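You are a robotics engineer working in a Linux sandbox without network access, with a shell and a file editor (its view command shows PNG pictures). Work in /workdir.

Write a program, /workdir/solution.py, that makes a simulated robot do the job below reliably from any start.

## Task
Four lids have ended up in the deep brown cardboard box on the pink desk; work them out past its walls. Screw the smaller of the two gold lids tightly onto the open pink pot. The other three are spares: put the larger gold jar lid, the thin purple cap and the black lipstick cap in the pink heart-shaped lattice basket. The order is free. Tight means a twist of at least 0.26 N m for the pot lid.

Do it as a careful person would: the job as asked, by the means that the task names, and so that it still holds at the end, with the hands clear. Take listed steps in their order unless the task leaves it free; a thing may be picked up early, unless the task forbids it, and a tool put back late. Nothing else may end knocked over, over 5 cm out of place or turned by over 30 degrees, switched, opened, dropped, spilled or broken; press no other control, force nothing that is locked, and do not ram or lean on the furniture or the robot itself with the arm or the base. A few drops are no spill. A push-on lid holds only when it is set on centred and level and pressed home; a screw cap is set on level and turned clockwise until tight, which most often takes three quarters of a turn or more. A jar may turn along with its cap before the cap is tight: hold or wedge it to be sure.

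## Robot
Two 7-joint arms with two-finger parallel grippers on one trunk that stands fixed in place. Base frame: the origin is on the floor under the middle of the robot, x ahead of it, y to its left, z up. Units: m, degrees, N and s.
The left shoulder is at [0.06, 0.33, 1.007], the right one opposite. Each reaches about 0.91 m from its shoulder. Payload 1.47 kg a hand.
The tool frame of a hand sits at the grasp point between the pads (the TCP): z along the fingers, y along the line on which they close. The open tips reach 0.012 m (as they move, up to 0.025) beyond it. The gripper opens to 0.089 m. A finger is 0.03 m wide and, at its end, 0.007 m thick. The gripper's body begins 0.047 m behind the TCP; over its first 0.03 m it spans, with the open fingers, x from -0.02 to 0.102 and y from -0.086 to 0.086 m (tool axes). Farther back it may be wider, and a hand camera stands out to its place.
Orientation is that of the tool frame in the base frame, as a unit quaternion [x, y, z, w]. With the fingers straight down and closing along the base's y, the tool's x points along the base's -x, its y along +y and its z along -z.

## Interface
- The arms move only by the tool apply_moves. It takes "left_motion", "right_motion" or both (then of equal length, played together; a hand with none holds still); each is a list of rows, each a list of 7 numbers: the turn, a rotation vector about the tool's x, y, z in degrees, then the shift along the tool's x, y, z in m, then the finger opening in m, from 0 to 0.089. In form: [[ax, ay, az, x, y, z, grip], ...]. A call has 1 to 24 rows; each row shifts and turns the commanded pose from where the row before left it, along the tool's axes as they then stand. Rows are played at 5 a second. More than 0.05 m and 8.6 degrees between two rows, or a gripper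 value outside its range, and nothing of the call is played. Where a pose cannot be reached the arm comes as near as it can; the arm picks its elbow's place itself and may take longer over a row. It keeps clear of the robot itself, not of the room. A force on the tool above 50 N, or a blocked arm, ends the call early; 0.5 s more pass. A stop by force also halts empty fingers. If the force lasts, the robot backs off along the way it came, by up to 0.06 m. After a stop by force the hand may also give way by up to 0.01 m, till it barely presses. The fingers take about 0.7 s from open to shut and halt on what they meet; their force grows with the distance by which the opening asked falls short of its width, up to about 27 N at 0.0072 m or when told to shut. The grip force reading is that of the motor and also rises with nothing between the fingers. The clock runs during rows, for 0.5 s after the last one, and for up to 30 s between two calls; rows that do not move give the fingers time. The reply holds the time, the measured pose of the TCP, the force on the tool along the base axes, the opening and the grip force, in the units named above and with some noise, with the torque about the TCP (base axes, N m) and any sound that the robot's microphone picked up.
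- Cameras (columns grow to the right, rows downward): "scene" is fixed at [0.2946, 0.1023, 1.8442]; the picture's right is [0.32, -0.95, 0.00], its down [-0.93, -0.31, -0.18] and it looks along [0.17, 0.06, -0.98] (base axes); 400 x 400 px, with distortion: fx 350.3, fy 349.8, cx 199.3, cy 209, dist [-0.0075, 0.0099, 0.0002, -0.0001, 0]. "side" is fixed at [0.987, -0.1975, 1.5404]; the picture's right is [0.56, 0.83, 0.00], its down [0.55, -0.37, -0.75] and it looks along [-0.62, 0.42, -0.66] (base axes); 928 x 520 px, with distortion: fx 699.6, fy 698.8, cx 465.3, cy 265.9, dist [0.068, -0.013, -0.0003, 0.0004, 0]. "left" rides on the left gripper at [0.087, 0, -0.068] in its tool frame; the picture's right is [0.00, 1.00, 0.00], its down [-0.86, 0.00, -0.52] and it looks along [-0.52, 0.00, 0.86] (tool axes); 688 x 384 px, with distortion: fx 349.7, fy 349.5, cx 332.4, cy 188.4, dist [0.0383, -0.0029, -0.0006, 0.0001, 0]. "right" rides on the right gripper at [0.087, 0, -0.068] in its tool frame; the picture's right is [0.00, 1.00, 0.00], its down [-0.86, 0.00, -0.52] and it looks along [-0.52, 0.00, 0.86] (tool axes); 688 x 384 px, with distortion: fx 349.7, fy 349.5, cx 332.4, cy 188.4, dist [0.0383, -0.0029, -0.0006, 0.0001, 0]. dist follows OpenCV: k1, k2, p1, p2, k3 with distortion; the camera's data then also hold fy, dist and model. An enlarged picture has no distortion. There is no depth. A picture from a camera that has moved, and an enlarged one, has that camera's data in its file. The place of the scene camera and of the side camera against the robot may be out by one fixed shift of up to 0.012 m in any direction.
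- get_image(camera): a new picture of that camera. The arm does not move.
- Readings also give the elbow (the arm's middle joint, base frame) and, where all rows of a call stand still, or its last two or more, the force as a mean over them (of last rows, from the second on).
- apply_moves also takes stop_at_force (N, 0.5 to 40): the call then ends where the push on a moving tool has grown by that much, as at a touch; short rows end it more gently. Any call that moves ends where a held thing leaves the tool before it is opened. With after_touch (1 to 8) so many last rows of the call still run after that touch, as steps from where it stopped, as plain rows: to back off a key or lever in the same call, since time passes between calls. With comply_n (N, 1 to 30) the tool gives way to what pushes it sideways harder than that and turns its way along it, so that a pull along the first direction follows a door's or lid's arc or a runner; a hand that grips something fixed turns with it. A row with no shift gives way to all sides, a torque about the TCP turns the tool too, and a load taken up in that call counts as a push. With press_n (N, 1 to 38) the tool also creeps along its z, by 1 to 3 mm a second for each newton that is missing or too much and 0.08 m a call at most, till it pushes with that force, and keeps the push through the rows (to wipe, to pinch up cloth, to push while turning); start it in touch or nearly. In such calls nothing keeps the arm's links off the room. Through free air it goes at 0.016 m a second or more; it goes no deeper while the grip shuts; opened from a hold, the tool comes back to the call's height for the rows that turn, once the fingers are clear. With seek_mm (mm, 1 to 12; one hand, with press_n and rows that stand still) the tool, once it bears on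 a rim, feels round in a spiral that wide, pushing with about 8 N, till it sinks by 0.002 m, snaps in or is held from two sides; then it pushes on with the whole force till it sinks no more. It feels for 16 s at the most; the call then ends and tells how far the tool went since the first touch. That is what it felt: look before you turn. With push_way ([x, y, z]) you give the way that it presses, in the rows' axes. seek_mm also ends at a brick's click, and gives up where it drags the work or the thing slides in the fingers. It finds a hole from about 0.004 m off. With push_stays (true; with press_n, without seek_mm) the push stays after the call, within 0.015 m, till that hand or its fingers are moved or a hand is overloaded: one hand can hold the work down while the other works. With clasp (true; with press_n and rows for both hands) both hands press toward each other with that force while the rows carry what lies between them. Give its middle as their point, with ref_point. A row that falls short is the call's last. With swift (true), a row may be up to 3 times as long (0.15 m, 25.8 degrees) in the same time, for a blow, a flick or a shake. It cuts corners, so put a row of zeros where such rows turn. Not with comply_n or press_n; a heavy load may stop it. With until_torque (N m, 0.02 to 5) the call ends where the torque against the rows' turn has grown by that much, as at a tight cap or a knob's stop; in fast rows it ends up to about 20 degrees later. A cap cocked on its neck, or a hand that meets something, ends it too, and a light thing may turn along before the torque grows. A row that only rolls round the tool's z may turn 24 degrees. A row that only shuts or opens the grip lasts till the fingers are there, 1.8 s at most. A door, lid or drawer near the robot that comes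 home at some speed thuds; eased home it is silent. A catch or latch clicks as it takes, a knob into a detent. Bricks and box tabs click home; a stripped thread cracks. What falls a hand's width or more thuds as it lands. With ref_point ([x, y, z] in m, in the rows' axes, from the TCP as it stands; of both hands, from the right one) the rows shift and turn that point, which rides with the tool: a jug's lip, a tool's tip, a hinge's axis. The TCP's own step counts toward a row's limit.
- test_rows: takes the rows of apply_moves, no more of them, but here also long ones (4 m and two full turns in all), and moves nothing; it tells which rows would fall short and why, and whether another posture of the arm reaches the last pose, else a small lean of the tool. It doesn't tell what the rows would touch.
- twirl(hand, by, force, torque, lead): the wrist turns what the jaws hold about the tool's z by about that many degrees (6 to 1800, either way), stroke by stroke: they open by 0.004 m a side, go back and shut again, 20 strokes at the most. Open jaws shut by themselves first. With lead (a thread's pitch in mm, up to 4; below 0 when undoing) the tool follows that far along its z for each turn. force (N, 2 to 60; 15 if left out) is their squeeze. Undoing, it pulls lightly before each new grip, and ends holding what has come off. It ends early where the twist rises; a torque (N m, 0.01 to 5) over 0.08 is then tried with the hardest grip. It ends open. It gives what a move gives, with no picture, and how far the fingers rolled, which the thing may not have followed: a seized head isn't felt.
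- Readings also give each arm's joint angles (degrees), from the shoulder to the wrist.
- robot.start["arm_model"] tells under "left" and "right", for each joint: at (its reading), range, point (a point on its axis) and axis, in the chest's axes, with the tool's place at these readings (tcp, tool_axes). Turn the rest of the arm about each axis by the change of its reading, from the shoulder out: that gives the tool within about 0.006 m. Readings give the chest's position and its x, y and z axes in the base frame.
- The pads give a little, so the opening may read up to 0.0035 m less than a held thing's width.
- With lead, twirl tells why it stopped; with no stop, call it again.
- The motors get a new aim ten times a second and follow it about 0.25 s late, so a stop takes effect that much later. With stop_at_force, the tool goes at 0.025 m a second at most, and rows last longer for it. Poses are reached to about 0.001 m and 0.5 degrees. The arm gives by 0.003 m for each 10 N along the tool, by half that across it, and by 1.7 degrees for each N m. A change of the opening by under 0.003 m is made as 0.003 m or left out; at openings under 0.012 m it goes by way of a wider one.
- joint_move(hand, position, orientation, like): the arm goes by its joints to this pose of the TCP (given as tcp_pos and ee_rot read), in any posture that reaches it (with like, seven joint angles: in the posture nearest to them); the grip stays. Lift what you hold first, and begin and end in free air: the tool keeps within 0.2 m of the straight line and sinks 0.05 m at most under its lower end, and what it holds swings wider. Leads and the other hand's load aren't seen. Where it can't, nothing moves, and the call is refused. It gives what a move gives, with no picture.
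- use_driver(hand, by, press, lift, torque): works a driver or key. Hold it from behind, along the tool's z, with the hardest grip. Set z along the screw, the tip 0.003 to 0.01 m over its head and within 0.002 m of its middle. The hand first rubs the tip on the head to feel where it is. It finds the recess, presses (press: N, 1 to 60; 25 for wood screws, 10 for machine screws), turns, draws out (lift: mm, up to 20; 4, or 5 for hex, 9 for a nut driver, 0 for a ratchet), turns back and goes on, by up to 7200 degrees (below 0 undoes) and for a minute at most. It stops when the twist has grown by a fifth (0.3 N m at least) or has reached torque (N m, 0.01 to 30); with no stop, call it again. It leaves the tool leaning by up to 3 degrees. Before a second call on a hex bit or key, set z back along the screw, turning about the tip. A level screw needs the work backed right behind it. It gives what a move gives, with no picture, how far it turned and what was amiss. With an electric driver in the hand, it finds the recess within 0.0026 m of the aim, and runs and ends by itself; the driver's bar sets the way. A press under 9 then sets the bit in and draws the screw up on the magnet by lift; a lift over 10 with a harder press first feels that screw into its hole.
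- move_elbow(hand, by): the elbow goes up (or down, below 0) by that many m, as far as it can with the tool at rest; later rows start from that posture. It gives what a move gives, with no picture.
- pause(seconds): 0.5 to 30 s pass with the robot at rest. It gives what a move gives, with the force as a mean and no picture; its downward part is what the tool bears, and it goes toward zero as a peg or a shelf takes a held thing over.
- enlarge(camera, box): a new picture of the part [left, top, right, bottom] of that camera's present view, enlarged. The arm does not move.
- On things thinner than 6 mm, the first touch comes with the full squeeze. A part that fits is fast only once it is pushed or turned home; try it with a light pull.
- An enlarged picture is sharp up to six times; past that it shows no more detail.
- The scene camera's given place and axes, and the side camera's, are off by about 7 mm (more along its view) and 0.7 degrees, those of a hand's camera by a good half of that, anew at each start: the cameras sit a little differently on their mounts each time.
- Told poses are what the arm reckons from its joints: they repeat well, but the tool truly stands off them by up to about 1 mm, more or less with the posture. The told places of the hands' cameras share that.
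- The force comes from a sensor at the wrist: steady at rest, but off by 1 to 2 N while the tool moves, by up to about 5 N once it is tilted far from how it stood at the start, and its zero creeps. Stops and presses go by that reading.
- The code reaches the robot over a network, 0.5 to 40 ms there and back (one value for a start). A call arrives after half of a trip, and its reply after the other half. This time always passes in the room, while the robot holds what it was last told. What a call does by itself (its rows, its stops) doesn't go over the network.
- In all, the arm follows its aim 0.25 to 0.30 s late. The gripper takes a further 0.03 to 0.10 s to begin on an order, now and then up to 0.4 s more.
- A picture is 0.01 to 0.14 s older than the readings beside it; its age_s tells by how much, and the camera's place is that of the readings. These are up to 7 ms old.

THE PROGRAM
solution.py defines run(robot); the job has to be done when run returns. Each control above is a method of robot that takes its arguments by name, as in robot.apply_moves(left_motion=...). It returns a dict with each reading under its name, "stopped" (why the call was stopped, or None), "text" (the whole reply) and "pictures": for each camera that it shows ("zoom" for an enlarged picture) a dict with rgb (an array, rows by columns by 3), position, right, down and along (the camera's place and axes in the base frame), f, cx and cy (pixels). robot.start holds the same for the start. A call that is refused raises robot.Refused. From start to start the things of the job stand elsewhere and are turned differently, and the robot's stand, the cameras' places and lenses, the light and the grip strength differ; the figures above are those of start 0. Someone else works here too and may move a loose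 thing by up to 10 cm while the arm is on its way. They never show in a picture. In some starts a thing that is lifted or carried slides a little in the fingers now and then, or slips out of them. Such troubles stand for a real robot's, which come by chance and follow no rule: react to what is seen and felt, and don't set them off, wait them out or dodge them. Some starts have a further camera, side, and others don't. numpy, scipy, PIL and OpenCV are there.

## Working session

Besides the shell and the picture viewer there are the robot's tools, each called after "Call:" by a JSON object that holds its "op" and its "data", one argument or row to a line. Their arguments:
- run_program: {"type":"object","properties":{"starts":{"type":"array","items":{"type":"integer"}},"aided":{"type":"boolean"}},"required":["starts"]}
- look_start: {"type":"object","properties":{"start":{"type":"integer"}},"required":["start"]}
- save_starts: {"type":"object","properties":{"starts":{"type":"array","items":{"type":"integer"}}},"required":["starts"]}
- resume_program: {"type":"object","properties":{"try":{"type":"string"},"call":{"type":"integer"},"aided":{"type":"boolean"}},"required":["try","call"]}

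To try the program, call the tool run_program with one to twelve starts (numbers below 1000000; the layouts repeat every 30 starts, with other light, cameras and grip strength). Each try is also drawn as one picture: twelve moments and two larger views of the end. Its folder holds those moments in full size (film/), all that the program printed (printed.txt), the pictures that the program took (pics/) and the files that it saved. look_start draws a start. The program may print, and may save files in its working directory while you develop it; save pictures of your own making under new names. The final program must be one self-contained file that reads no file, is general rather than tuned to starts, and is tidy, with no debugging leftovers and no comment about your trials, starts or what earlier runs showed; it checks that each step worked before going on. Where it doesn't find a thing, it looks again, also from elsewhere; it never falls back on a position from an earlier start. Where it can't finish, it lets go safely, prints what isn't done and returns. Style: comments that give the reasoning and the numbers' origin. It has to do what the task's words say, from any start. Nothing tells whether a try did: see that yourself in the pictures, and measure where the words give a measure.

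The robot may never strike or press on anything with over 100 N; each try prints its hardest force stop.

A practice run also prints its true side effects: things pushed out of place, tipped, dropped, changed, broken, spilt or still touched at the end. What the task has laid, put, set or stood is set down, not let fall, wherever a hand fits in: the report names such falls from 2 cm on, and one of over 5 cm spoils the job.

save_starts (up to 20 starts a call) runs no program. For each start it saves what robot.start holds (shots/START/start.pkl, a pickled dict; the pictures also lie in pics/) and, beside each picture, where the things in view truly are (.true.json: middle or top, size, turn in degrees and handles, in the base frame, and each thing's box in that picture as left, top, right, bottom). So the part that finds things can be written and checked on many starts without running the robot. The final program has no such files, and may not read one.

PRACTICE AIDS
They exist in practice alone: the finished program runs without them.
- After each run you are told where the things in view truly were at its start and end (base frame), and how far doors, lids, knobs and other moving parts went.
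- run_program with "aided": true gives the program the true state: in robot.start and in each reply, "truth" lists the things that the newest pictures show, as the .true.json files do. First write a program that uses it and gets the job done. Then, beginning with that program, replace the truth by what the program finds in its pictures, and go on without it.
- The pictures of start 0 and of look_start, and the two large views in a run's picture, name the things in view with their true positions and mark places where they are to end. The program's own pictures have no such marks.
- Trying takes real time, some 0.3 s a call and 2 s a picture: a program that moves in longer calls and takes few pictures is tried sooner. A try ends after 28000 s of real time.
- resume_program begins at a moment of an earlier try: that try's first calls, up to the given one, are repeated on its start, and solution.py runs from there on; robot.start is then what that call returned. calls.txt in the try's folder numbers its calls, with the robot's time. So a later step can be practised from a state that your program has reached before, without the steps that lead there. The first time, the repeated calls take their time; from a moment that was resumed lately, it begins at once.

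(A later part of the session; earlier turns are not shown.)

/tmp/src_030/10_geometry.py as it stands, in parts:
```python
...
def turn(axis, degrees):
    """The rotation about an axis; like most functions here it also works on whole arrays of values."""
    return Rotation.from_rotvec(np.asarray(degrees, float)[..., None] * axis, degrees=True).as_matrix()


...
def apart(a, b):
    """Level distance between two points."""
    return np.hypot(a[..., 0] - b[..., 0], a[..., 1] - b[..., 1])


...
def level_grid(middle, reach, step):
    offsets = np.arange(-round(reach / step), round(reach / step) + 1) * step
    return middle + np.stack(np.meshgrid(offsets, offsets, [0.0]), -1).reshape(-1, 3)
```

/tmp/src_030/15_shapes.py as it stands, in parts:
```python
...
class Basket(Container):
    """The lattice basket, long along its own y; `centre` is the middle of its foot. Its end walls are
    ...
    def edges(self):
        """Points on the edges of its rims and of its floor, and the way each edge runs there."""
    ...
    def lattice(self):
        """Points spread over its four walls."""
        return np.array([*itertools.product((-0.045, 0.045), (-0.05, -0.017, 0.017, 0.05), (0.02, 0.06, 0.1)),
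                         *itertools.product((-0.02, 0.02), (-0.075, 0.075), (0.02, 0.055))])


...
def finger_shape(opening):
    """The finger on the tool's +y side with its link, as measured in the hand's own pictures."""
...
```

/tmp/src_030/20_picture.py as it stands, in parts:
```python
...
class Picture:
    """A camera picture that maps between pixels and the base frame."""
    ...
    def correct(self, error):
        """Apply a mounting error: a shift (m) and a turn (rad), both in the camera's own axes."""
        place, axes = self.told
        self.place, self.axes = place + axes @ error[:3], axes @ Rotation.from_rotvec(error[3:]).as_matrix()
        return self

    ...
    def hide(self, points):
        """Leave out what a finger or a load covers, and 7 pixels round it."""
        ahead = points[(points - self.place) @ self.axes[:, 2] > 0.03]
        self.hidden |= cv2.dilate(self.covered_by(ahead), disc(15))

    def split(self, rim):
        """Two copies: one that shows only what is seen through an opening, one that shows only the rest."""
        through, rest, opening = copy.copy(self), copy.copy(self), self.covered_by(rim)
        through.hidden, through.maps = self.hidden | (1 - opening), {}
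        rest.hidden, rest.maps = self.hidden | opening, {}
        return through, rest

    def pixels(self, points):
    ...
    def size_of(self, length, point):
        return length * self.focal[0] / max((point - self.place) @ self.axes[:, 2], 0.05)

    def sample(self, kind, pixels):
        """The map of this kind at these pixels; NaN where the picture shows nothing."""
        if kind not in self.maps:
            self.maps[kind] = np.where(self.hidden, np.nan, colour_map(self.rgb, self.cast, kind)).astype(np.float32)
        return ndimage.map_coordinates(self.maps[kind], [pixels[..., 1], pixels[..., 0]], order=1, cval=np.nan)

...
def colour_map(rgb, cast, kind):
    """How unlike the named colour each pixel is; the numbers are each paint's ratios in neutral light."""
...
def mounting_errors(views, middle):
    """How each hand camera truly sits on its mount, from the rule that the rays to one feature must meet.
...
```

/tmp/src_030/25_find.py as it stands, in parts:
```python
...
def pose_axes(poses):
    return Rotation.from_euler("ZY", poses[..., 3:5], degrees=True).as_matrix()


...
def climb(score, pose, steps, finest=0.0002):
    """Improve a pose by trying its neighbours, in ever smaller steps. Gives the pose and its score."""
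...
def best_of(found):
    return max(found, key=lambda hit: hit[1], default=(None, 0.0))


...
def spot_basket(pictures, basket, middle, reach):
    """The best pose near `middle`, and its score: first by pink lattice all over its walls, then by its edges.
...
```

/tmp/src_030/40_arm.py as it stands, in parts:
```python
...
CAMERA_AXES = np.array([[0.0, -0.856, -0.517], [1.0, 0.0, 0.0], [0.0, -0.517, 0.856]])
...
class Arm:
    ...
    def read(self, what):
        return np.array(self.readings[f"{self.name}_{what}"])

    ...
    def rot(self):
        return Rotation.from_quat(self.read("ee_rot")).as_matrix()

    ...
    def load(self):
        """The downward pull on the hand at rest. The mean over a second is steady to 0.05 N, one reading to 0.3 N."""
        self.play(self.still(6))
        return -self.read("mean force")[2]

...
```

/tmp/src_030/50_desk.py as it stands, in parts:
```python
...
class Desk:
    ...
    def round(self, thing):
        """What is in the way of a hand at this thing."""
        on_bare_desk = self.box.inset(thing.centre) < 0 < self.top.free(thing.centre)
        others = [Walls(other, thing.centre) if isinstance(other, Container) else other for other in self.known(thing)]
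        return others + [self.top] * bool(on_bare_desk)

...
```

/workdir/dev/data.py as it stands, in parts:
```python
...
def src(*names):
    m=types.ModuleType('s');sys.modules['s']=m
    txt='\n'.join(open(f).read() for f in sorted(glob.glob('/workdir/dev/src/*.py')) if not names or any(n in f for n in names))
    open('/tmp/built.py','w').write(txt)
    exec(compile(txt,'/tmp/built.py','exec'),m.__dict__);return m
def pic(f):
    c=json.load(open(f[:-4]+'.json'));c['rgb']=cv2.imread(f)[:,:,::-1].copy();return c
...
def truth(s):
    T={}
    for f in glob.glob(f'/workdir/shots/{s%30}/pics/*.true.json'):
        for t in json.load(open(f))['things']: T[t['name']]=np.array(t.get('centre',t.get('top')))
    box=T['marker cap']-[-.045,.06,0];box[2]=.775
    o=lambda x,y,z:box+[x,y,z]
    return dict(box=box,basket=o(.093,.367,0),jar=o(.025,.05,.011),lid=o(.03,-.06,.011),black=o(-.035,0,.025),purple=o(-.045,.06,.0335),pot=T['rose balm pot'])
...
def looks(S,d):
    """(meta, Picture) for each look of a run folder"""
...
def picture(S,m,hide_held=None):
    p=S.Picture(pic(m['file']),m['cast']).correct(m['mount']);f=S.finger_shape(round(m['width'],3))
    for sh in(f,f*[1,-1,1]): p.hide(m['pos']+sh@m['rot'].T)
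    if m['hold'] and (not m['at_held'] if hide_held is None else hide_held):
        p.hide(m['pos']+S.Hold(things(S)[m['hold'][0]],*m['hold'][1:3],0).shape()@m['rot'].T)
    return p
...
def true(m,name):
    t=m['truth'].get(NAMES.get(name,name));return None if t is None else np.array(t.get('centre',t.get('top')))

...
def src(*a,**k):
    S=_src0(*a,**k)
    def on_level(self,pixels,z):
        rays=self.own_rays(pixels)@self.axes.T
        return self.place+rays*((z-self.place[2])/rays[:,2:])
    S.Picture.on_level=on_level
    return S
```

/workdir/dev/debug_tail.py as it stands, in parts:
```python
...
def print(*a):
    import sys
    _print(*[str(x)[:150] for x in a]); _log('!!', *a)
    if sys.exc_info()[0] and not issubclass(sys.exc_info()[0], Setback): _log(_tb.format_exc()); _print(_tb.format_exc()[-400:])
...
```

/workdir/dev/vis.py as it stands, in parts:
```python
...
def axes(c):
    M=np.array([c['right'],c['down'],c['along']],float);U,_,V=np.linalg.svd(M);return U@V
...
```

```bash
cd /workdir; sed -n 1,330p dev/src/60_job.py
```

```text
# ---------------------------------------------------------------------------- the job

TRIES = 4           # at a step in one round; a step that fails is tried again after the others
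ROUNDS = 2
ENOUGH_ROOM = 0.006
RAISED = 0.025      # a thing may lie this high on top of another
GRIP_HEIGHT = 0.0145  # of the TCP over the pot lid's middle: the pads cover its side and stay off the pot
POT_HANGS = 0.7     # N: half of what the pot weighs
SNUG = 0.15         # N m: five times the torque reading's noise
TIGHT = 0.26
TWIST_ERROR = 0.04  # N m by which the reading can be off
TWIST_AIM = TIGHT + 3 * TWIST_ERROR


def stroke_place(pot, over):
    """Where the TCP is while the fingers turn the lid on the standing pot; `over` is the one of the two last seen."""
    return at_height(over.centre, pot.top + GRIP_HEIGHT)


class Job:
    def __init__(self, robot):
        self.desk = Desk(robot)
        self.turned = 0.0  # degrees by which the lid has been screwed on
        self.twisted = 0.0  # N m with which the last stroke ended
        self.box_place = None  # where the box stood at first

    @property
    def tight(self):
        return self.twisted > TIGHT + TWIST_ERROR

    def begin(self):
        self.desk.survey()
        self.box_place = self.desk.box.centre

    def go(self, arm, pos, rot, then=None):
        box, height = self.desk.box, self.desk.clear_height
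        if arm.hold and box.inset(arm.pos) > 0:  # just over the walls: a load that slips has less far to fall
            height = box.top + 0.02 + np.linalg.norm(arm.hold.shape(), axis=1).max()
        if not arm.travel(pos, rot, height, [] if then is None else [(then, rot)]):
            arm.failed.append((pos if then is None else then, rot))
            raise Setback(f"the {arm.name} arm cannot take up the planned pose")

    def hover(self, arm, thing, planner):
        """Stop above the planned pose for a last look; plan anew as long as something turns out to have moved."""
        desk, confirmed = self.desk, False
        for _ in range(4):
            plan, before = planner(), (thing.centre, thing.axes)
            if plan.room < -0.002:
                raise Setback(f"the hand has no room at the {thing.name}")
            far_from_box = desk.box.inset(thing.centre) < -0.13  # that is where the taller things stand
            height = desk.clear_height if far_from_box else max(desk.level + 0.14, plan.pos[2] + 0.06)
            self.go(arm, arm.above(plan.pos, plan.rot, height), plan.rot, then=plan.pos)
            if desk.see(arm.look(), thing, thing.centre, 0.12) and np.linalg.norm(thing.centre - before[0]) < 0.006:
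                plan.pos = plan.pos + at_height(thing.centre - before[0], 0)
                return plan
            if confirmed:  # it shows from above, but a wall or a finger hides it from here
                thing.centre, thing.axes = before
                return plan
            desk.locate(arm, thing)
            confirmed = np.linalg.norm(thing.centre - before[0]) < 0.004
        raise Setback(f"the {thing.name} is not where it was seen")

    def feel_down(self, arm, pos, rot, depth):
        """Lower the hand gently to `depth` under a pose. Gives the height over the pose at which it touched."""
        touched = arm.glide(pos + 0.012 * Z, rot, stop_at_force=TOUCH)
        if touched or arm.glide(pos - depth * Z, rot, step=0.002, stop_at_force=TOUCH):
            return arm.pos[2] - pos[2]
        return None

    def slide(self, arm, thing, leans):
        """Draw a thing off the walls with the shut fingertips on its top. That also tells which way up a lid lies."""
        desk = self.desk
        if apart(desk.box.centre, self.box_place) > 0.03:
            raise Impasse("the box goes along with what is drawn over its floor")

        def planner():
            way = plan_grasp(arm, thing, desk.round(thing), leans, SLACK).way
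            return (plan_slide if thing.flat else plan_roll)(arm, thing, way, desk.round(thing))

        plan = self.hover(arm, thing, planner)
        arm.set_grip(0.0)
        height = self.feel_down(arm, plan.pos, plan.rot, 0.006 + thing.length * thing.flat)
        # An early touch may be a wall, which must not be dragged, unless the hand had room to spare.
        if height is None or height > (RAISED if plan.room > ENOUGH_ROOM else 0.006):
            arm.failed.append((plan.pos, plan.rot))
            raise Setback(f"the fingertips did not come down on the {thing.name}")
        if thing.flat:
            thing.upturned = height < -thing.length / 2
            if not thing.upturned:
                desk.felt(thing, height)
        press = {"press_n": 6 if thing.flat else 3, "push_way": (-plan.rot[2]).tolist()}
        arm.play(arm.still(3), **press)
        arm.glide(arm.pos + plan.way, step=0.005, **press)
        thing.centre = thing.centre + at_height(plan.way, 0) * (SLIDE_SHARE if thing.flat else 0.5)
        self.withdraw(arm)

    def withdraw(self, arm):
        if arm.pos[2] < self.desk.level + 0.13:
            arm.glide(at_height(arm.pos, self.desk.level + 0.14))
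        if arm.hold is None and arm.grip < FULL_OPENING:
            arm.set_grip(FULL_OPENING)

    def pick(self, arm, thing, leans):
        desk = self.desk

        def planner(slack=0.0):
            return plan_grasp(arm, thing, desk.round(thing), leans, slack)

        for _ in range(6):
            gap = planner().room
            unfelt = thing is desk.pot_lid and thing.upturned is None
            if not unfelt and (gap > ENOUGH_ROOM or not thing.low or planner(SLACK).room < gap + 0.002):
                break
            self.slide(arm, thing, leans)
            desk.locate(arm, thing)
        plan = self.hover(arm, thing, planner)
        arm.set_grip(opening_for(plan.width))
        try:
            if thing.low:
                # Touching the floor shows that both fingers are beside the thing. They grow as they shut.
                rise = FLOOR_GAP + (linkage(plan.width)[1] - linkage(arm.grip)[1]) * -plan.rot[2, 2]
                height = self.feel_down(arm, plan.pos - rise * Z, plan.rot, 0.006)
                if height is None or height > RAISED:
                    raise Setback(f"the fingers did not get down beside the {thing.name}")
                desk.felt(thing, height)
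                arm.glide(plan.pos + height * Z, plan.rot)
            elif self.feel_down(arm, plan.pos, plan.rot, 0) is not None:
                raise Setback(f"the fingers did not get down beside the {thing.name}")
            self.take(arm, thing, plan.width)
        except Setback:
            arm.failed.append((plan.pos, plan.rot))
            thing.axes = None
            raise
        self.withdraw(arm)

    def take(self, arm, thing, width):
        arm.set_grip(0.0)
        axes, thing.axes = thing.axes, None
        if not arm.grips(width):
            arm.set_grip(opening_for(width))
            raise Setback(f"the fingers missed the {thing.name}")
        offset = (thing.centre - arm.pos) @ arm.rot * [1, 0, 1]  # the pads centre it between them
        arm.hold = Hold(thing, offset, arm.rot.T @ axes, width, (arm.pos, arm.rot))

    def let_go(self, arm):
        hold = arm.hold
        arm.set_grip(release_opening(hold.width))
        self.desk.settle(hold.thing, arm.rot @ hold.axes)
        self.withdraw(arm)

    def set_aside(self, arm):
        """Set the held thing down on the desk where both arms can reach it."""
        plan = plan_setting_down(arm, self.desk.bare_place(), self.desk.known())
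        arm.hold.origin = (plan.pos, plan.rot)
        self.put_back(arm)

    def stow(self, thing):
        """Done once a picture shows the thing in the basket."""
        desk, basket = self.desk, self.desk.basket
        if basket.axes is None:
            desk.locate(desk.basket_arm, basket)
        arm = desk.basket_arm
        desk.locate(arm if thing.centre is None or arm.reaches(thing.centre) else desk.nearest(thing.centre), thing)
        if desk.in_basket(thing.centre):
            return
        if not arm.reaches(thing.centre) and desk.other(arm).reaches(thing.centre):
            self.pick(desk.other(arm), thing, (0, 0, 35) if thing.flat else (-30, 0, 35))
            self.set_aside(desk.other(arm))
            desk.locate(arm, thing)
        # To reach a far basket the hand leans back. It takes a cap with that much lean, to set it down upright;
        # the lid has to hang steeper then, since the leaning hand takes up more of the basket's width.
        back = np.degrees(arm.stretch(basket.centre + 0.08 * Z, FINGERS_DOWN) / arm.wrist_back)
        self.pick(arm, thing, np.array([-2, 0, 8]) + LID_TILT + 0.6 * back if thing.flat else (-30, -back, 35))
        # It may stop a little early, having slid down in the fingers; much earlier, something is in the way.
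        for allowed in (0.018, 0.018, 0.04):
            plan = self.hover(arm, basket, lambda: plan_stowing(arm, basket, desk.known(basket)))
            arm.glide(at_height(plan.pos, desk.level + 0.21), plan.rot)
            self.feel_down(arm, plan.pos, plan.rot, 0.015)
            if arm.pos[2] < plan.pos[2] + allowed:
                break
            arm.failed.append((plan.pos, plan.rot))
        else:
            raise Setback(f"the {thing.name} did not go down into the basket")
        self.let_go(arm)
        # Let go between the walls, it can only be in the basket, even if the lattice hides it.
        if desk.revisit(arm, thing) and not desk.in_basket(thing.centre):
            raise Setback(f"the {thing.name} is not in the basket")

    def turn_over(self, giver):
        """Pass the held lid to the other hand, which comes from the opposite side with its fingers crosswise.
        That is done over the box, which would catch it."""
        desk, hold, taker = self.desk, giver.hold, self.desk.other(giver)
        place = at_height(desk.box.centre, desk.clear_height)
        # A roll of 135 degrees each sets the fingers crosswise, with both last joints near the middle of their range.
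        giving, taking = (hand_rotation(90 * np.sign(arm.shoulder[1]), 90) @ turn(Z, 135) for arm in (giver, taker))
        pos = place - taking @ (hold.offset * Z)
        self.go(giver, place - giving @ hold.offset, giving)
        try:
            taker.set_grip(opening_for(hold.width))
            self.go(taker, pos - 0.06 * taking[:, 2], taking, then=pos)
            if taker.glide(pos, taking, stop_at_force=TOUCH):
                raise Setback("the other hand did not get round the lid")
            giver.check_hold()
            hold.thing.axes = giving @ hold.axes
            self.take(taker, hold.thing, hold.width)
            taker.hold.origin, hold.thing.upturned = hold.origin, False
        finally:
            free = giver if taker.hold else taker
            free.set_grip(FULL_OPENING)
            free.glide(free.pos - 0.08 * free.rot[:, 2])
            free.park()

    def seat_lid(self, arm):
        """Set the held lid over the neck. It has 2 mm of play there; further off, one side of it stops on the
        rim, and the wrist's torque tells which side and so which way it has to go."""
        desk, pot, lid = self.desk, self.desk.pot, self.desk.pot_lid
        plan = self.hover(arm, pot, lambda: plan_stroke(arm, lid, stroke_place(pot, pot), desk.known(pot)))
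        pos = at_height(pot.centre, pot.top - SEAT_DEPTH + lid.length / 2) - plan.rot @ arm.hold.offset
        arm.glide(pos + 0.022 * Z, plan.rot)
        free_load, free_force, free_torque = arm.load(), arm.read("wrist_force"), arm.read("wrist_torque")
        for _ in range(8):
            if not arm.glide(pos - 0.006 * Z, plan.rot, step=0.003, stop_at_force=TOUCH):
                raise Setback("the lid did not meet the pot")
            arm.play(arm.still(4), press_n=4)
            low = arm.pos
            contact = np.cross(arm.read("wrist_force") - free_force, arm.read("wrist_torque") - free_torque)
            if low[2] > pos[2] + SEAT_DEPTH / 2:
                # A lid that has slid down in the fingers stops early too, but it lifts the pot with it.
                arm.glide(low + 0.007 * Z, plan.rot)
                if arm.load() < free_load + POT_HANGS:
                    pos = pos + 0.002 * heading(bearing(contact))
                    arm.glide(at_height(pos, arm.pos[2]), plan.rot)
                    continue
                arm.glide(low, plan.rot)
            arm.set_grip(release_opening(lid.width))
            lid.centre, lid.axes = at_height(lid.centre, pot.top), np.eye(3)
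            pot.centre, desk.lid_on_pot = at_height(lid.centre, pot.centre[2]), True
            self.turned = self.twisted = 0.0
            return
        lid.upturned = None
        raise Setback("the lid did not drop over the neck")

    def grip_lid(self, arm, plan):
        """Take hold of the lid on the standing pot."""
        lid = self.desk.pot_lid
        arm.set_grip(opening_for(lid.width))
        if self.feel_down(arm, plan.pos, plan.rot, 0) is not None:
            raise Setback("the fingers did not get down beside the pot lid")
        self.take(arm, lid, lid.width)

    def run_down(self, arm):
        """One long stroke on the desk. Pressed down with 8 N the pot stays put against the thread's drag of
        0.04 N m; the stroke ends before the lid is snug, at about 240 degrees."""
        desk, pot, lid = self.desk, self.desk.pot, self.desk.pot_lid

        def planner():
            return plan_stroke(arm, lid, stroke_place(pot, lid), desk.known(pot, lid))

        plan = planner() if arm.grip < FULL_OPENING else self.hover(arm, lid, planner)
        self.grip_lid(arm, plan)
        start = arm.read("joint angles")[6]
        stroke = [[0, 0, 10, 0, 0, 0, 0]] * min(max(plan.way // 10, 2), 20)
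        arm.play(arm.still(2) + stroke + arm.still(1), press_n=8, until_torque=SNUG)
        self.turned += max(abs(arm.read("joint angles")[6] - start), 1)
        self.let_go(arm)

    def stand_by(self, holder, holding):
        """Bring the holding hand in line with its pose, clear of the other hand. Turning it lets the elbow drift
        toward the trunk, so that is done well ahead of the shoulder, where the arm is less folded."""
        pos = holding.pos - 0.15 * holding.rot[:, 2]
        ahead = np.array([max(pos[0], holder.shoulder[0] + 0.4), pos[1], self.desk.clear_height])
        holder.set_grip(opening_for(self.desk.pot.width))
        try:
            for place in (ahead, pos):
                self.go(holder, place, holding.rot)
                holder.raise_elbow()
        except Setback:
            holder.failed.append((holding.pos, holding.rot))
            raise

    def tighten(self):
        """The desk cannot hold the pot against the last twist, so the other hand does."""
        desk, pot, lid = self.desk, self.desk.pot, self.desk.pot_lid

        def planner(arm):
            return plan_tightening(arm, desk.other(arm), pot, stroke_place(pot, lid), desk.known(pot, lid))

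        # The holder's elbow goes low and wide, so by choice it is the arm on the side without the basket.
        turner = desk.basket_arm
        if not turner.reaches(pot.centre + 0.12 * Z) or planner(turner).room < 0.002:
            turner = desk.other(turner)
        holder = desk.other(turner)
        holder.park()
        plan = self.hover(turner, lid, lambda: planner(turner))
        lifted, holding = plan.way
        out = -holding.rot[:, 2]
        free_load = turner.load()
        self.grip_lid(turner, plan)
        self.stand_by(holder, holding)
        turner.glide(plan.pos + 0.012 * Z, plan.rot)
        if turner.load() < free_load + POT_HANGS:
            holder.park()
            self.turned, desk.lid_on_pot, lid.upturned = 0.0, False, None
            self.set_aside(turner)
            raise Setback("the thread has not taken")
        turner.glide(plan.pos + LIFT * Z, plan.rot)
        turner.glide(lifted.pos, lifted.rot)
        try:
            holder.glide(holding.pos + 0.04 * out, holding.rot)
            if holder.glide(holding.pos, holding.rot, stop_at_force=TOUCH + 1):
                raise Setback("the holding hand did not get round the pot")
            holder.set_grip(0.0)
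            if not holder.grips(pot.width):
                raise Setback("the holding hand missed the pot")
            self.twist(turner, lifted)
        finally:
            holder.set_grip(opening_for(pot.width))
            holder.glide(holding.pos + 0.12 * out, holding.rot)
        self.put_back(turner)
        holder.park()
        if not self.tight:
            raise Setback(f"the twist only reached {self.twisted:.2f} N m")

    def regrip(self, arm, start):
        """Open, go back to the start of the stroke and shut. Gives the wrist's torque with open fingers."""
        hold = arm.hold
        arm.set_grip(release_opening(hold.width))
        arm.glide(start.pos, start.rot)
        rest = arm.read("wrist_torque")
        arm.set_grip(0.0)
```

```bash
cd /workdir; ls runs/030_start62 runs/030_start62/pics | grep -v json | head -50; python3 - <<'E'
import cv2,glob,numpy as np
fs=sorted(glob.glob('runs/030_start62/pics/*_left.png'))[8:14]
fs+=sorted(glob.glob('runs/030_start61/pics/*_left.png'))[8:11]
print(fs)
ims=[cv2.imread(f) for f in fs]
ims=[cv2.resize(i,(600,335)) for i in ims]
cv2.imwrite('dev/m.png',np.vstack([np.hstack(ims[k:k+3]) for k in (0,3,6)]))
E
```

```text
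runs/030_start62:
calls.txt
film
film.png
pics
printed.txt
solution.py

runs/030_start62/pics:
000_left.png
000_right.png
000_scene.png
000_side.png
008_left.png
011_left.png
014_left.png
018_left.png
021_left.png
024_left.png
028_left.png
035_right.png
038_right.png
041_right.png
045_right.png
049_right.png
052_right.png
055_right.png
062_left.png
066_left.png
070_left.png
073_left.png
077_left.png
083_right.png
086_right.png
090_right.png
093_right.png
097_right.png
100_right.png
104_right.png
110_left.png
116_right.png
119_right.png
123_right.png
126_right.png
132_left.png
135_left.png
141_right.png
148_left.png
151_left.png
157_right.png
['runs/030_start62/pics/062_left.png', 'runs/030_start62/pics/066_left.png', 'runs/030_start62/pics/070_left.png', 'runs/030_start62/pics/073_left.png', 'runs/030_start62/pics/077_left.png', 'runs/030_start62/pics/110_left.png', 'runs/030_start61/pics/062_left.png', 'runs/030_start61/pics/065_left.png', 'runs/030_start61/pics/069_left.png']
```

View /workdir/dev/m.png

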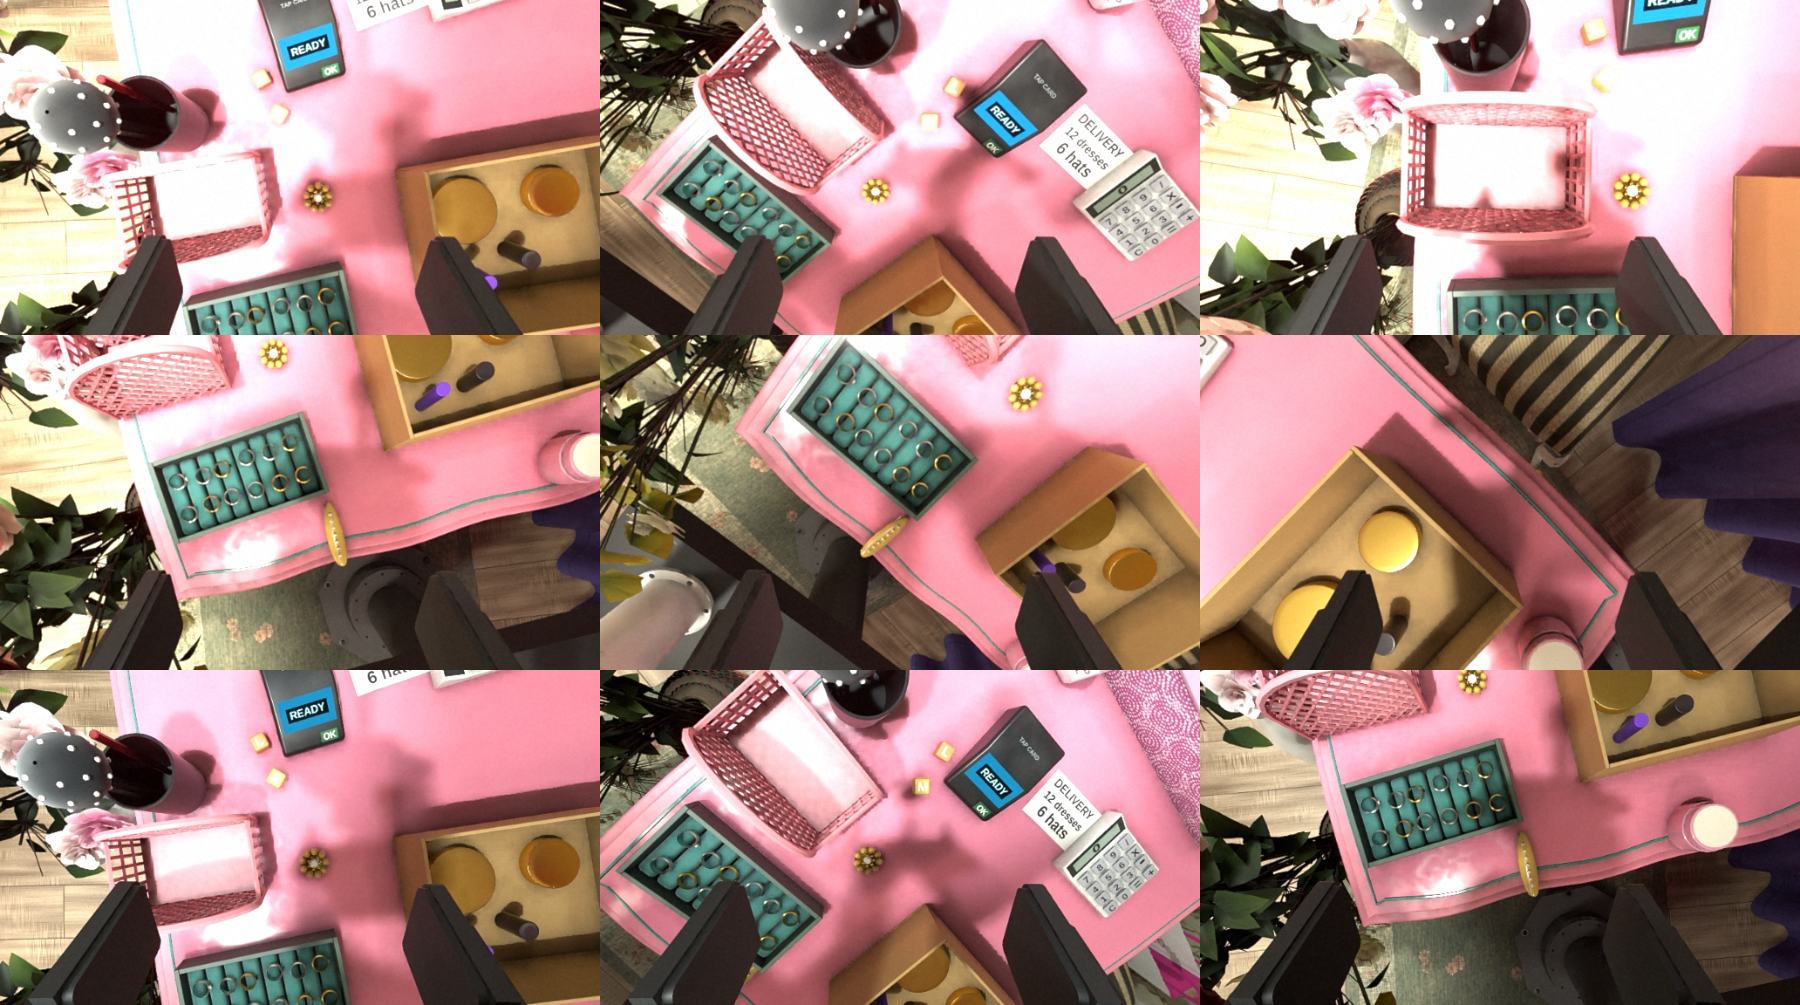

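```bash
cd /workdir; cat > dev/redo.py <<'E'
"""Rebuild calibrated hand pictures of a run that has no looks.pkl."""
import sys;sys.path.insert(0,'/workdir/dev')
from data import *
def calibrated_run(S,d):
    s=int(d.split('start')[-1]);T=truth(s)
    F={c:[f for f in sorted(glob.glob(f'{d}/pics/*_{c}.png'),key=lambda f:int(os.path.basename(f).split('_')[0])) if not os.path.basename(f).startswith('000')] for c in('left','right')}
    def mk(f):
        p=S.Picture(pic(f));place,axes=p.told;rot=axes@S.CAMERA_AXES.T;pos=place-rot@S.CAMERA_PLACE
        p.file=f;p.tcp=pos;p.rot=rot
        for side in(1,-1): p.hide(pos+(S.finger_shape(.089)*[1,side,1])@rot.T)
        return p
    cache=d+'/mounts.pkl'
    V=[[mk(f) for f in F[c][:7]] for c in F]
    if os.path.exists(cache): M=pickle.load(open(cache,'rb'))
    else:
        M=S.mounting_errors(V,T['box']);pickle.dump(M,open(cache,'wb'))
    out={}
    for c,own,m in zip(F,V,M):
        cast=np.median([p.cast for p in own],axis=0)
        out[c]=own+[mk(f) for f in F[c][7:]]
        for p in out[c]: p.correct(m).cast=cast
    return out,T
if __name__=='__main__':
    np.set_printoptions(suppress=True,linewidth=200,precision=3)
    S=src()
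    for s in sys.argv[1:]:
        P,T=calibrated_run(S,f'/workdir/runs/030_start{s}')
        for p in P['left'][:14]:
            px=p.pixels(T['basket']+[0,0,.06])
            if not(30<px[0]<660 and 30<px[1]<350): continue
            b=S.Basket()
            near=S.climb(S.functools.partial(S.edge_score,[p],b),np.r_[T['basket'],0,0],[.002,.002,0,2,0])
            pose,sc=S.spot_basket([p],b,T['basket'],.3)
            print(s,os.path.basename(p.file),px.round(),'true',(near[0][:2]-T['basket'][:2])*1000,near[0][3].round(1),round(near[1],2),'found',None if pose is None else (pose[:2]-T['basket'][:2])*1000,round(sc,2))
E
OMP_NUM_THREADS=1 python3 dev/redo.py 61 62 65 60
```

```text
61 062_left.png [216. 228.] true [1. 1.] -0.1 0.42 found [87.75  31.375] 0.14
61 065_left.png [225. 111.] true [1.125 1.5  ] -0.1 0.49 found [1.125 1.5  ] 0.49
61 138_left.png [217. 228.] true [1.    1.375] -0.1 0.42 found [ 8.375 -8.375] 0.19
62 018_left.png [ 34. 224.] true [-0.625  1.   ] 0.1 0.27 found [-0.75 -8.5 ] 0.2
62 028_left.png [65. 34.] true [-0.125 -0.5  ] -0.5 0.19 found [-223.25  -370.875] 0.23
62 062_left.png [223. 235.] true [-0.75  -3.125] -0.1 0.29 found [112.125  31.75 ] 0.15
62 066_left.png [232. 122.] true [-1.     1.875] 0.2 0.47 found [-1.     1.875] 0.47
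62 070_left.png [340. 190.] true [-0.875  0.875] 0.0 0.45 found [-0.875  0.875] 0.45
62 132_left.png [222. 236.] true [-0.875  0.25 ] 0.4 0.32 found [112.25  31.75] 0.16
65 027_left.png [35. 57.] true [-0.375 -0.25 ] 1.1 0.19 found [ -7.375 -23.5  ] 0.18
65 061_left.png [224. 239.] true [ 0.125 -0.875] 0.1 0.39 found [90.5   23.125] 0.14
65 064_left.png [225. 120.] true [ 0.375 -1.125] 0.2 0.5 found [ 0.375 -1.125] 0.5
65 126_left.png [227. 239.] true [ 0.125 -0.375] 0.1 0.35 found [-13.125 -35.125] 0.14
65 130_left.png [226. 121.] true [ 0.625 -1.125] 0.2 0.5 found [ 0.625 -1.125] 0.5
60 061_left.png [219. 228.] true [1.625 0.125] -0.4 0.4 found [1.625 0.125] 0.4
60 065_left.png [332. 196.] true [ 1.  -0.5] 0.5 0.5 found [ 1.  -0.5] 0.5
60 101_left.png [295. 134.] true [2.375 1.   ] 0.0 0.29 found [2.375 1.   ] 0.29
```

```bash
cd /workdir; cat > dev/mkset.py <<'E'
"""Collect pictures that show the basket: (file, mount, cast, hidden mask, true place)."""
import sys;sys.path.insert(0,'/workdir/dev')
from redo import *
S=src();out=[]
for d in sorted(glob.glob('/workdir/runs/030_*')):
    P,T=calibrated_run(S,d)
    M=pickle.load(open(d+'/mounts.pkl','rb'))
    for c,m in zip(P,M):
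        for p in P[c][:11]:
            out.append(dict(file=p.file,mount=m,cast=p.cast,hidden=np.packbits(p.hidden),basket=T['basket'],px=p.pixels(T['basket']+[0,0,.06]),box=T['box'],hold=None))
for d in sorted(glob.glob('/workdir/runs/02[0-9]_*')):
    if not os.path.exists(d+'/looks.pkl'): continue
    s=int(d.split('start')[-1]);T=truth(s)
    L=looks(S,d)
    for k,m in enumerate(L):
        if m['file'] is None or k<14 or not np.any(m['mount']): continue
        try: p=picture(S,m)
        except Exception as e: continue
        b=true(m,'basket') if m.get('truth') else None
        if b is not None and S.apart(b,T['basket'])>.003: continue
        out.append(dict(file=m['file'],mount=m['mount'],cast=m['cast'],hidden=np.packbits(p.hidden),basket=T['basket'],px=p.pixels(T['basket']+[0,0,.06]),box=T['box'],hold=m['hold'] and m['hold'][0]))
pickle.dump(out,open('/tmp/basketset.pkl','wb'))
print(len(out),sum(100<o['px'][0]<590 and 70<o['px'][1]<300 for o in out))
import collections
print(collections.Counter(o['file'].split('/')[3][:3] for o in out if 100<o['px'][0]<590 and 70<o['px'][1]<300))
E
OMP_NUM_THREADS=1 python3 dev/mkset.py
```

```text
1471 328
Counter({'028': 107, '020': 39, '024': 38, '023': 37, '030': 29, '022': 28, '025': 22, '026': 19, '021': 9})
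```

```bash
cd /workdir; cat > dev/t_b3.py <<'E'
import sys,time;sys.path.insert(0,'/workdir/dev')
from data import *
from multiprocessing import Pool
np.set_printoptions(suppress=True,linewidth=200,precision=1)
S=src()
if len(sys.argv)>1 and sys.argv[1]!='-': exec(open(sys.argv[1]).read(),S.__dict__)
D=pickle.load(open('/tmp/basketset.pkl','rb'))
def P(o):
    p=S.Picture(pic(o['file']),o['cast']).correct(o['mount']);p.hidden=np.unpackbits(o['hidden']).reshape(p.hidden.shape);return p
def one(k):
    o=D[k];p=P(o);b=S.Basket();rng=np.random.default_rng(k)
    near=S.climb(S.functools.partial(S.edge_score,[p],b),np.r_[o['basket'],0,0],[.002,.002,0,2,0])
    t=time.time();pose,sc=S.spot_basket([p],b,o['basket']+np.r_[rng.uniform(-.1,.1,2),0],.3)
    return k,near[1],sc,np.inf if pose is None else S.apart(pose,o['basket']),time.time()-t
if __name__=='__main__':
    inview=[k for k,o in enumerate(D) if 100<o['px'][0]<590 and 70<o['px'][1]<300]
    sel=[k for k in inview if '/030_' in D[k]['file']]+[k for k in inview if '/030_' not in D[k]['file']][::4]
    neg=[k for k,o in enumerate(D) if not(-80<o['px'][0]<760 and -80<o['px'][1]<460)][::20]
    with Pool(2) as pool: R=pool.map(one,sel+neg)
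    A=np.array(R[:len(sel)]);N=np.array(R[len(sel):])
    ok=(A[:,3]<.005)
    print('n',len(A),'found at true place',ok.sum(),'of these over .3',(ok&(A[:,2]>.3)).sum(),'true>.3',(A[:,1]>.3).sum(),'time',A[:,4].mean().round(2),A[:,4].max().round(2))
    print('true score pct',np.percentile(A[:,1],[0,5,25,50,100])*100,'wrong max',A[~ok,2].max(initial=0).round(2),'neg',len(N),np.sort(N[:,2])[-4:]*100)
    for r in A[~ok|(A[:,2]<.3)]: o=D[int(r[0])];print('  ',o['file'][14:],o['px'].round(),o['hold'],(r[1:4]*[100,100,1000]).round())
E
OMP_NUM_THREADS=1 python3 dev/t_b3.py
```

```text
n 104 found at true place 83 of these over .3 83 true>.3 103 time 1.41 1.97
true score pct [29.  38.1 41.4 45.7 58.6] wrong max 0.46 neg 48 [19.5 20.4 22.4 23.7]
   030_start61/pics/062_left.png [216. 228.] None [42. 13. 95.]
   030_start61/pics/065_left.png [225. 111.] None [49. 46.  8.]
   030_start62/pics/062_left.png [223. 235.] None [ 29.  15. 117.]
   030_start63/pics/061_left.png [213. 222.] None [41. 18. 58.]
   030_start64/pics/059_left.png [226. 224.] None [45. 19. 19.]
   030_start65/pics/061_left.png [224. 239.] None [39. 14. 62.]
   030_start67/pics/060_left.png [214. 232.] None [38. 16. 57.]
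   020_start5/pics/107_left.png [329. 191.] jar lid [47. 13. 94.]
   020_start5/pics/124_left.png [329. 195.] jar lid [ 45.  12. 104.]
   022_start10/pics/062_left.png [229. 246.] None [41. 30. 23.]
   023_start0/pics/060_left.png [220. 225.] None [42. 17. 36.]
   023_start8/pics/061_left.png [220. 245.] None [41. 14. 87.]
   023_start8/pics/131_left.png [392. 117.] purple cap [45. 19. 88.]
   025_start7/pics/061_left.png [222. 227.] None [43. 16. 43.]
   026_start7/pics/276_left.png [260.  83.] lipstick cap [42. 28. 87.]
   028_start31/pics/060_left.png [218. 238.] None [ 41.  10. 107.]
   028_start31/pics/114_left.png [353. 193.] None [49. 25. 88.]
   028_start42/pics/131_left.png [381. 110.] purple cap [41. 15. 94.]
   028_start47/pics/169_left.png [376. 200.] None [39. 36.  7.]
   028_start51/pics/061_left.png [221. 230.] None [43. 16. 94.]
   028_start52/pics/172_left.png [381. 120.] purple cap [42. 16. 96.]
```

```bash
cd /workdir; grep -n "def level_grid" -A8 dev/src/10_geometry.py; grep -n "def heading" -A5 dev/src/10_geometry.py;  grep -n "def turn(" -A4 dev/src/10_geometry.py; cat > /tmp/b1.py <<'E'
def likely_poses(picture, basket, middle, reach):
    step, border = 0.002, 50
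    points, ways = basket.edges()
    plan = level_grid(middle, reach + border * step, step)
    plan = plan.reshape(round(len(plan) ** 0.5), -1, 3)
    size = len(plan) - 2 * border
    levels = (points[:, 2] / 0.004).round() * 0.004
    slopes = {z: np.stack(np.gradient(picture.sample("light", picture.pixels(plan + z * Z)))[::-1], -1) for z in set(levels)}
    found = []
    for yaw in range(0, 180, 4):
        axes = turn(Z, yaw)
        total = np.zeros((size, size), np.float32)
        for z, slope in slopes.items():
            change = np.tanh(np.abs(np.nan_to_num(slope) @ axes[:2, :2].astype(np.float32)) / 0.15)
            contrast = change[..., 0] - change[..., 1]
            for point, way in zip(points[levels == z], ways[levels == z]):
                x, y = (axes @ point / step).round().astype(int)[:2] + border
                total += contrast[y:y + size, x:x + size] * (1 if way[0] == 0 else -1)
        y, x = np.unravel_index(total.argmax(), total.shape)
        found.append((total.max(), np.r_[plan[y + border, x + border], yaw, 0]))
    found.sort(key=lambda f: -f[0])
    return [f[1] for f in found[:6]]

def spot_basket(pictures, basket, middle, reach):
    score, steps = functools.partial(edge_score, pictures, basket), [0.002, 0.002, 0, 2, 0]
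    return best_of([climb(score, pose, steps) for pose in likely_poses(pictures[0], basket, middle, reach)])
E
OMP_NUM_THREADS=1 python3 dev/t_b3.py /tmp/b1.py
```

```text
66:def level_grid(middle, reach, step):
67-    offsets = np.arange(-round(reach / step), round(reach / step) + 1) * step
68-    return middle + np.stack(np.meshgrid(offsets, offsets, [0.0]), -1).reshape(-1, 3)
24:def heading(degrees):
25-    return turn(Z, degrees)[..., 0]
26-
27-
28-def wrap(degrees):
29-    return (degrees + 180.0) % 360.0 - 180.0
7:def turn(axis, degrees):
8-    """The rotation about an axis; like most functions here it also works on whole arrays of values."""
9-    return Rotation.from_rotvec(np.asarray(degrees, float)[..., None] * axis, degrees=True).as_matrix()
10-
11-
n 104 found at true place 101 of these over .3 101 true>.3 103 time 1.98 2.95
true score pct [29.  38.1 41.4 45.7 58.6] wrong max 0.37 neg 48 [27.9 29.4 30.8 32.9]
   030_start62/pics/062_left.png [223. 235.] None [ 29.  34. 244.]
   030_start62/pics/066_left.png [232. 122.] None [47. 37.  6.]
   022_start10/pics/062_left.png [229. 246.] None [ 41.  33. 256.]
```

```bash
cd /workdir; cat > dev/t_b4.py <<'E'
import sys;sys.argv=['','/tmp/b1.py']
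sys.path.insert(0,'/workdir/dev')
from t_b3 import *
def feats(p,b,pose):
    pts=pose[:3]+b.lattice()@S.pose_axes(pose).T
    blur=p.size_of(.004,pose[:3]);light=S.colour_map(p.rgb,p.cast,'light')
    busy=np.minimum(np.abs(light-cv2.GaussianBlur(light,(0,0),blur))/.1,1);busy=cv2.GaussianBlur(busy,(0,0),1.5*blur)
    px=p.pixels(pts);v=S.ndimage.map_coordinates(np.where(p.hidden,np.nan,busy),px[:,::-1].T,order=0,cval=np.nan)
    e,_=b.edges();epx=p.pixels(pose[:3]+e@S.pose_axes(pose).T)
    f=lambda a:np.nanmean(np.where(np.isfinite(a),a<.08,np.nan))
    return [np.nanmean(v),f(p.sample('desk',epx)),f(p.sample('pink',epx)),f(p.sample('desk',px))]
def two(k):
    o=D[k];p=P(o);b=S.Basket();rng=np.random.default_rng(k);out=[]
    sc=S.functools.partial(S.edge_score,[p],b)
    if k in sel:
        pose,s=S.climb(sc,np.r_[o['basket'],0,0],[.002,.002,0,2,0]);out.append([1,k,s]+feats(p,b,pose))
    for g in S.likely_poses(p,b,o['basket']+np.r_[rng.uniform(-.1,.1,2),0] if k in sel else o['box']+[0,.1,0],.3):
        pose,s=S.climb(sc,g,[.002,.002,0,2,0])
        if S.apart(pose,o['basket'])>.03 and s>.24: out.append([0,k,s]+feats(p,b,pose)+[S.apart(pose,o['box'])])
    return out
inview=[k for k,o in enumerate(D) if 100<o['px'][0]<590 and 70<o['px'][1]<300]
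sel=[k for k in inview if '/030_' in D[k]['file']]+[k for k in inview if '/030_' not in D[k]['file']][::6]
neg=[k for k,o in enumerate(D) if not(-80<o['px'][0]<760 and -80<o['px'][1]<460)][::10]
with Pool(2) as pool: R=sum(pool.map(two,sel+neg),[])
T=np.array([r for r in R if r[0]]);F=np.array([r for r in R if not r[0]])
np.set_printoptions(precision=2)
print('true pct\n',np.nanpercentile(T[:,2:],[0,5,50,100],axis=0))
print('false',len(F));F=F[np.argsort(-F[:,2])];_,i=np.unique(F[:,1],return_index=True);print(F[np.sort(i)][:22,1:])
E
OMP_NUM_THREADS=1 python3 dev/t_b4.py 2>&1 | grep -v Warn
```

```text
true pct
 [[0.29 0.55 0.79 0.3  0.61]
 [0.34 0.65 0.81 0.5  0.75]
 [0.47 0.74 0.97 0.88 0.97]
 [0.56 0.83 1.   1.   1.  ]]
false 95
[[ 346.      0.41    0.5     0.03    0.04    0.      0.06]
 [1118.      0.36    0.63    0.72    0.68    0.9     0.35]
 [1135.      0.36    0.6     0.68    0.63    0.81    0.35]
 [ 599.      0.35    0.61    0.73    0.69    0.85    0.34]
 [   7.      0.35    0.6     0.72    0.68    0.9     0.35]
 [  95.      0.35    0.6     0.72    0.68    0.9     0.35]
 [1230.      0.35    0.6     0.74    0.69    0.9     0.35]
 [ 183.      0.35    0.61    0.75    0.71    0.89    0.35]
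 [ 205.      0.35    0.61    0.73    0.7     0.85    0.34]
 [ 161.      0.34    0.62    0.74    0.68    0.9     0.35]
 [ 149.      0.34    0.64    0.      0.03    0.      0.05]
 [  51.      0.34    0.55    0.74    0.4     0.95    0.35]
 [ 249.      0.34    0.61    0.73    0.7     0.84    0.35]
 [ 139.      0.33    0.6     0.75    0.71    0.89    0.35]
 [ 227.      0.33    0.65    0.45    0.44    0.56    0.36]
 [  73.      0.33    0.6     0.76    0.71    0.89    0.35]
 [ 221.      0.33    0.85    0.4     0.45    0.08    0.27]
 [ 733.      0.33    0.61    0.      0.      0.      0.1 ]
 [ 451.      0.33    0.66    0.49    0.47    0.62    0.36]
 [  29.      0.33    0.58    0.76    0.71    0.89    0.35]
 [ 117.      0.32    0.57    0.74    0.72    0.89    0.35]
 [1388.      0.32    0.58    0.74    0.7     0.86    0.35]]
```

```bash
cd /workdir; cat > /tmp/v.py <<'E'
import sys;sys.argv=['','/tmp/b1.py']
sys.path.insert(0,'/workdir/dev')
from t_b3 import *
ims=[]
for k in (346,1118,7,227,221,149):
    o=D[k];p=P(o);b=S.Basket();sc=S.functools.partial(S.edge_score,[p],b)
    pose,s=S.best_of([S.climb(sc,g,[.002,.002,0,2,0]) for g in S.likely_poses(p,b,o['box']+[0,.1,0],.3)])
    im=p.rgb[:,:,::-1].copy();e,_=b.edges()
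    for u in p.pixels(pose[:3]+e@S.pose_axes(pose).T): cv2.circle(im,tuple(int(x) for x in u),1,(0,255,0),-1)
    ims.append(cv2.resize(im,(600,335)));print(k,o['file'][14:],s,(pose[:3]-o['box'])*1000)
cv2.imwrite('dev/m.png',np.vstack([np.hstack(ims[k:k+3]) for k in (0,3)]))
E
OMP_NUM_THREADS=1 python3 /tmp/v.py
```

```text
346 020_start5/pics/136_right.png 0.4105388591815899 [ 44.6 -38.4   0. ]
1118 026_start7/pics/239_left.png 0.41330110704576645 [ 89.8 368.8   0. ]
7 030_start60/pics/061_left.png 0.39698230667619516 [ 94.6 367.1   0. ]
227 030_start70/pics/061_left.png 0.4728378074756567 [ 93.5 368.2   0. ]
221 030_start70/pics/011_left.png 0.32958981413278526 [-91.9 258.2   0. ]
149 030_start66/pics/056_right.png 0.3415721302301111 [-38.1 -36.6   0. ]
```

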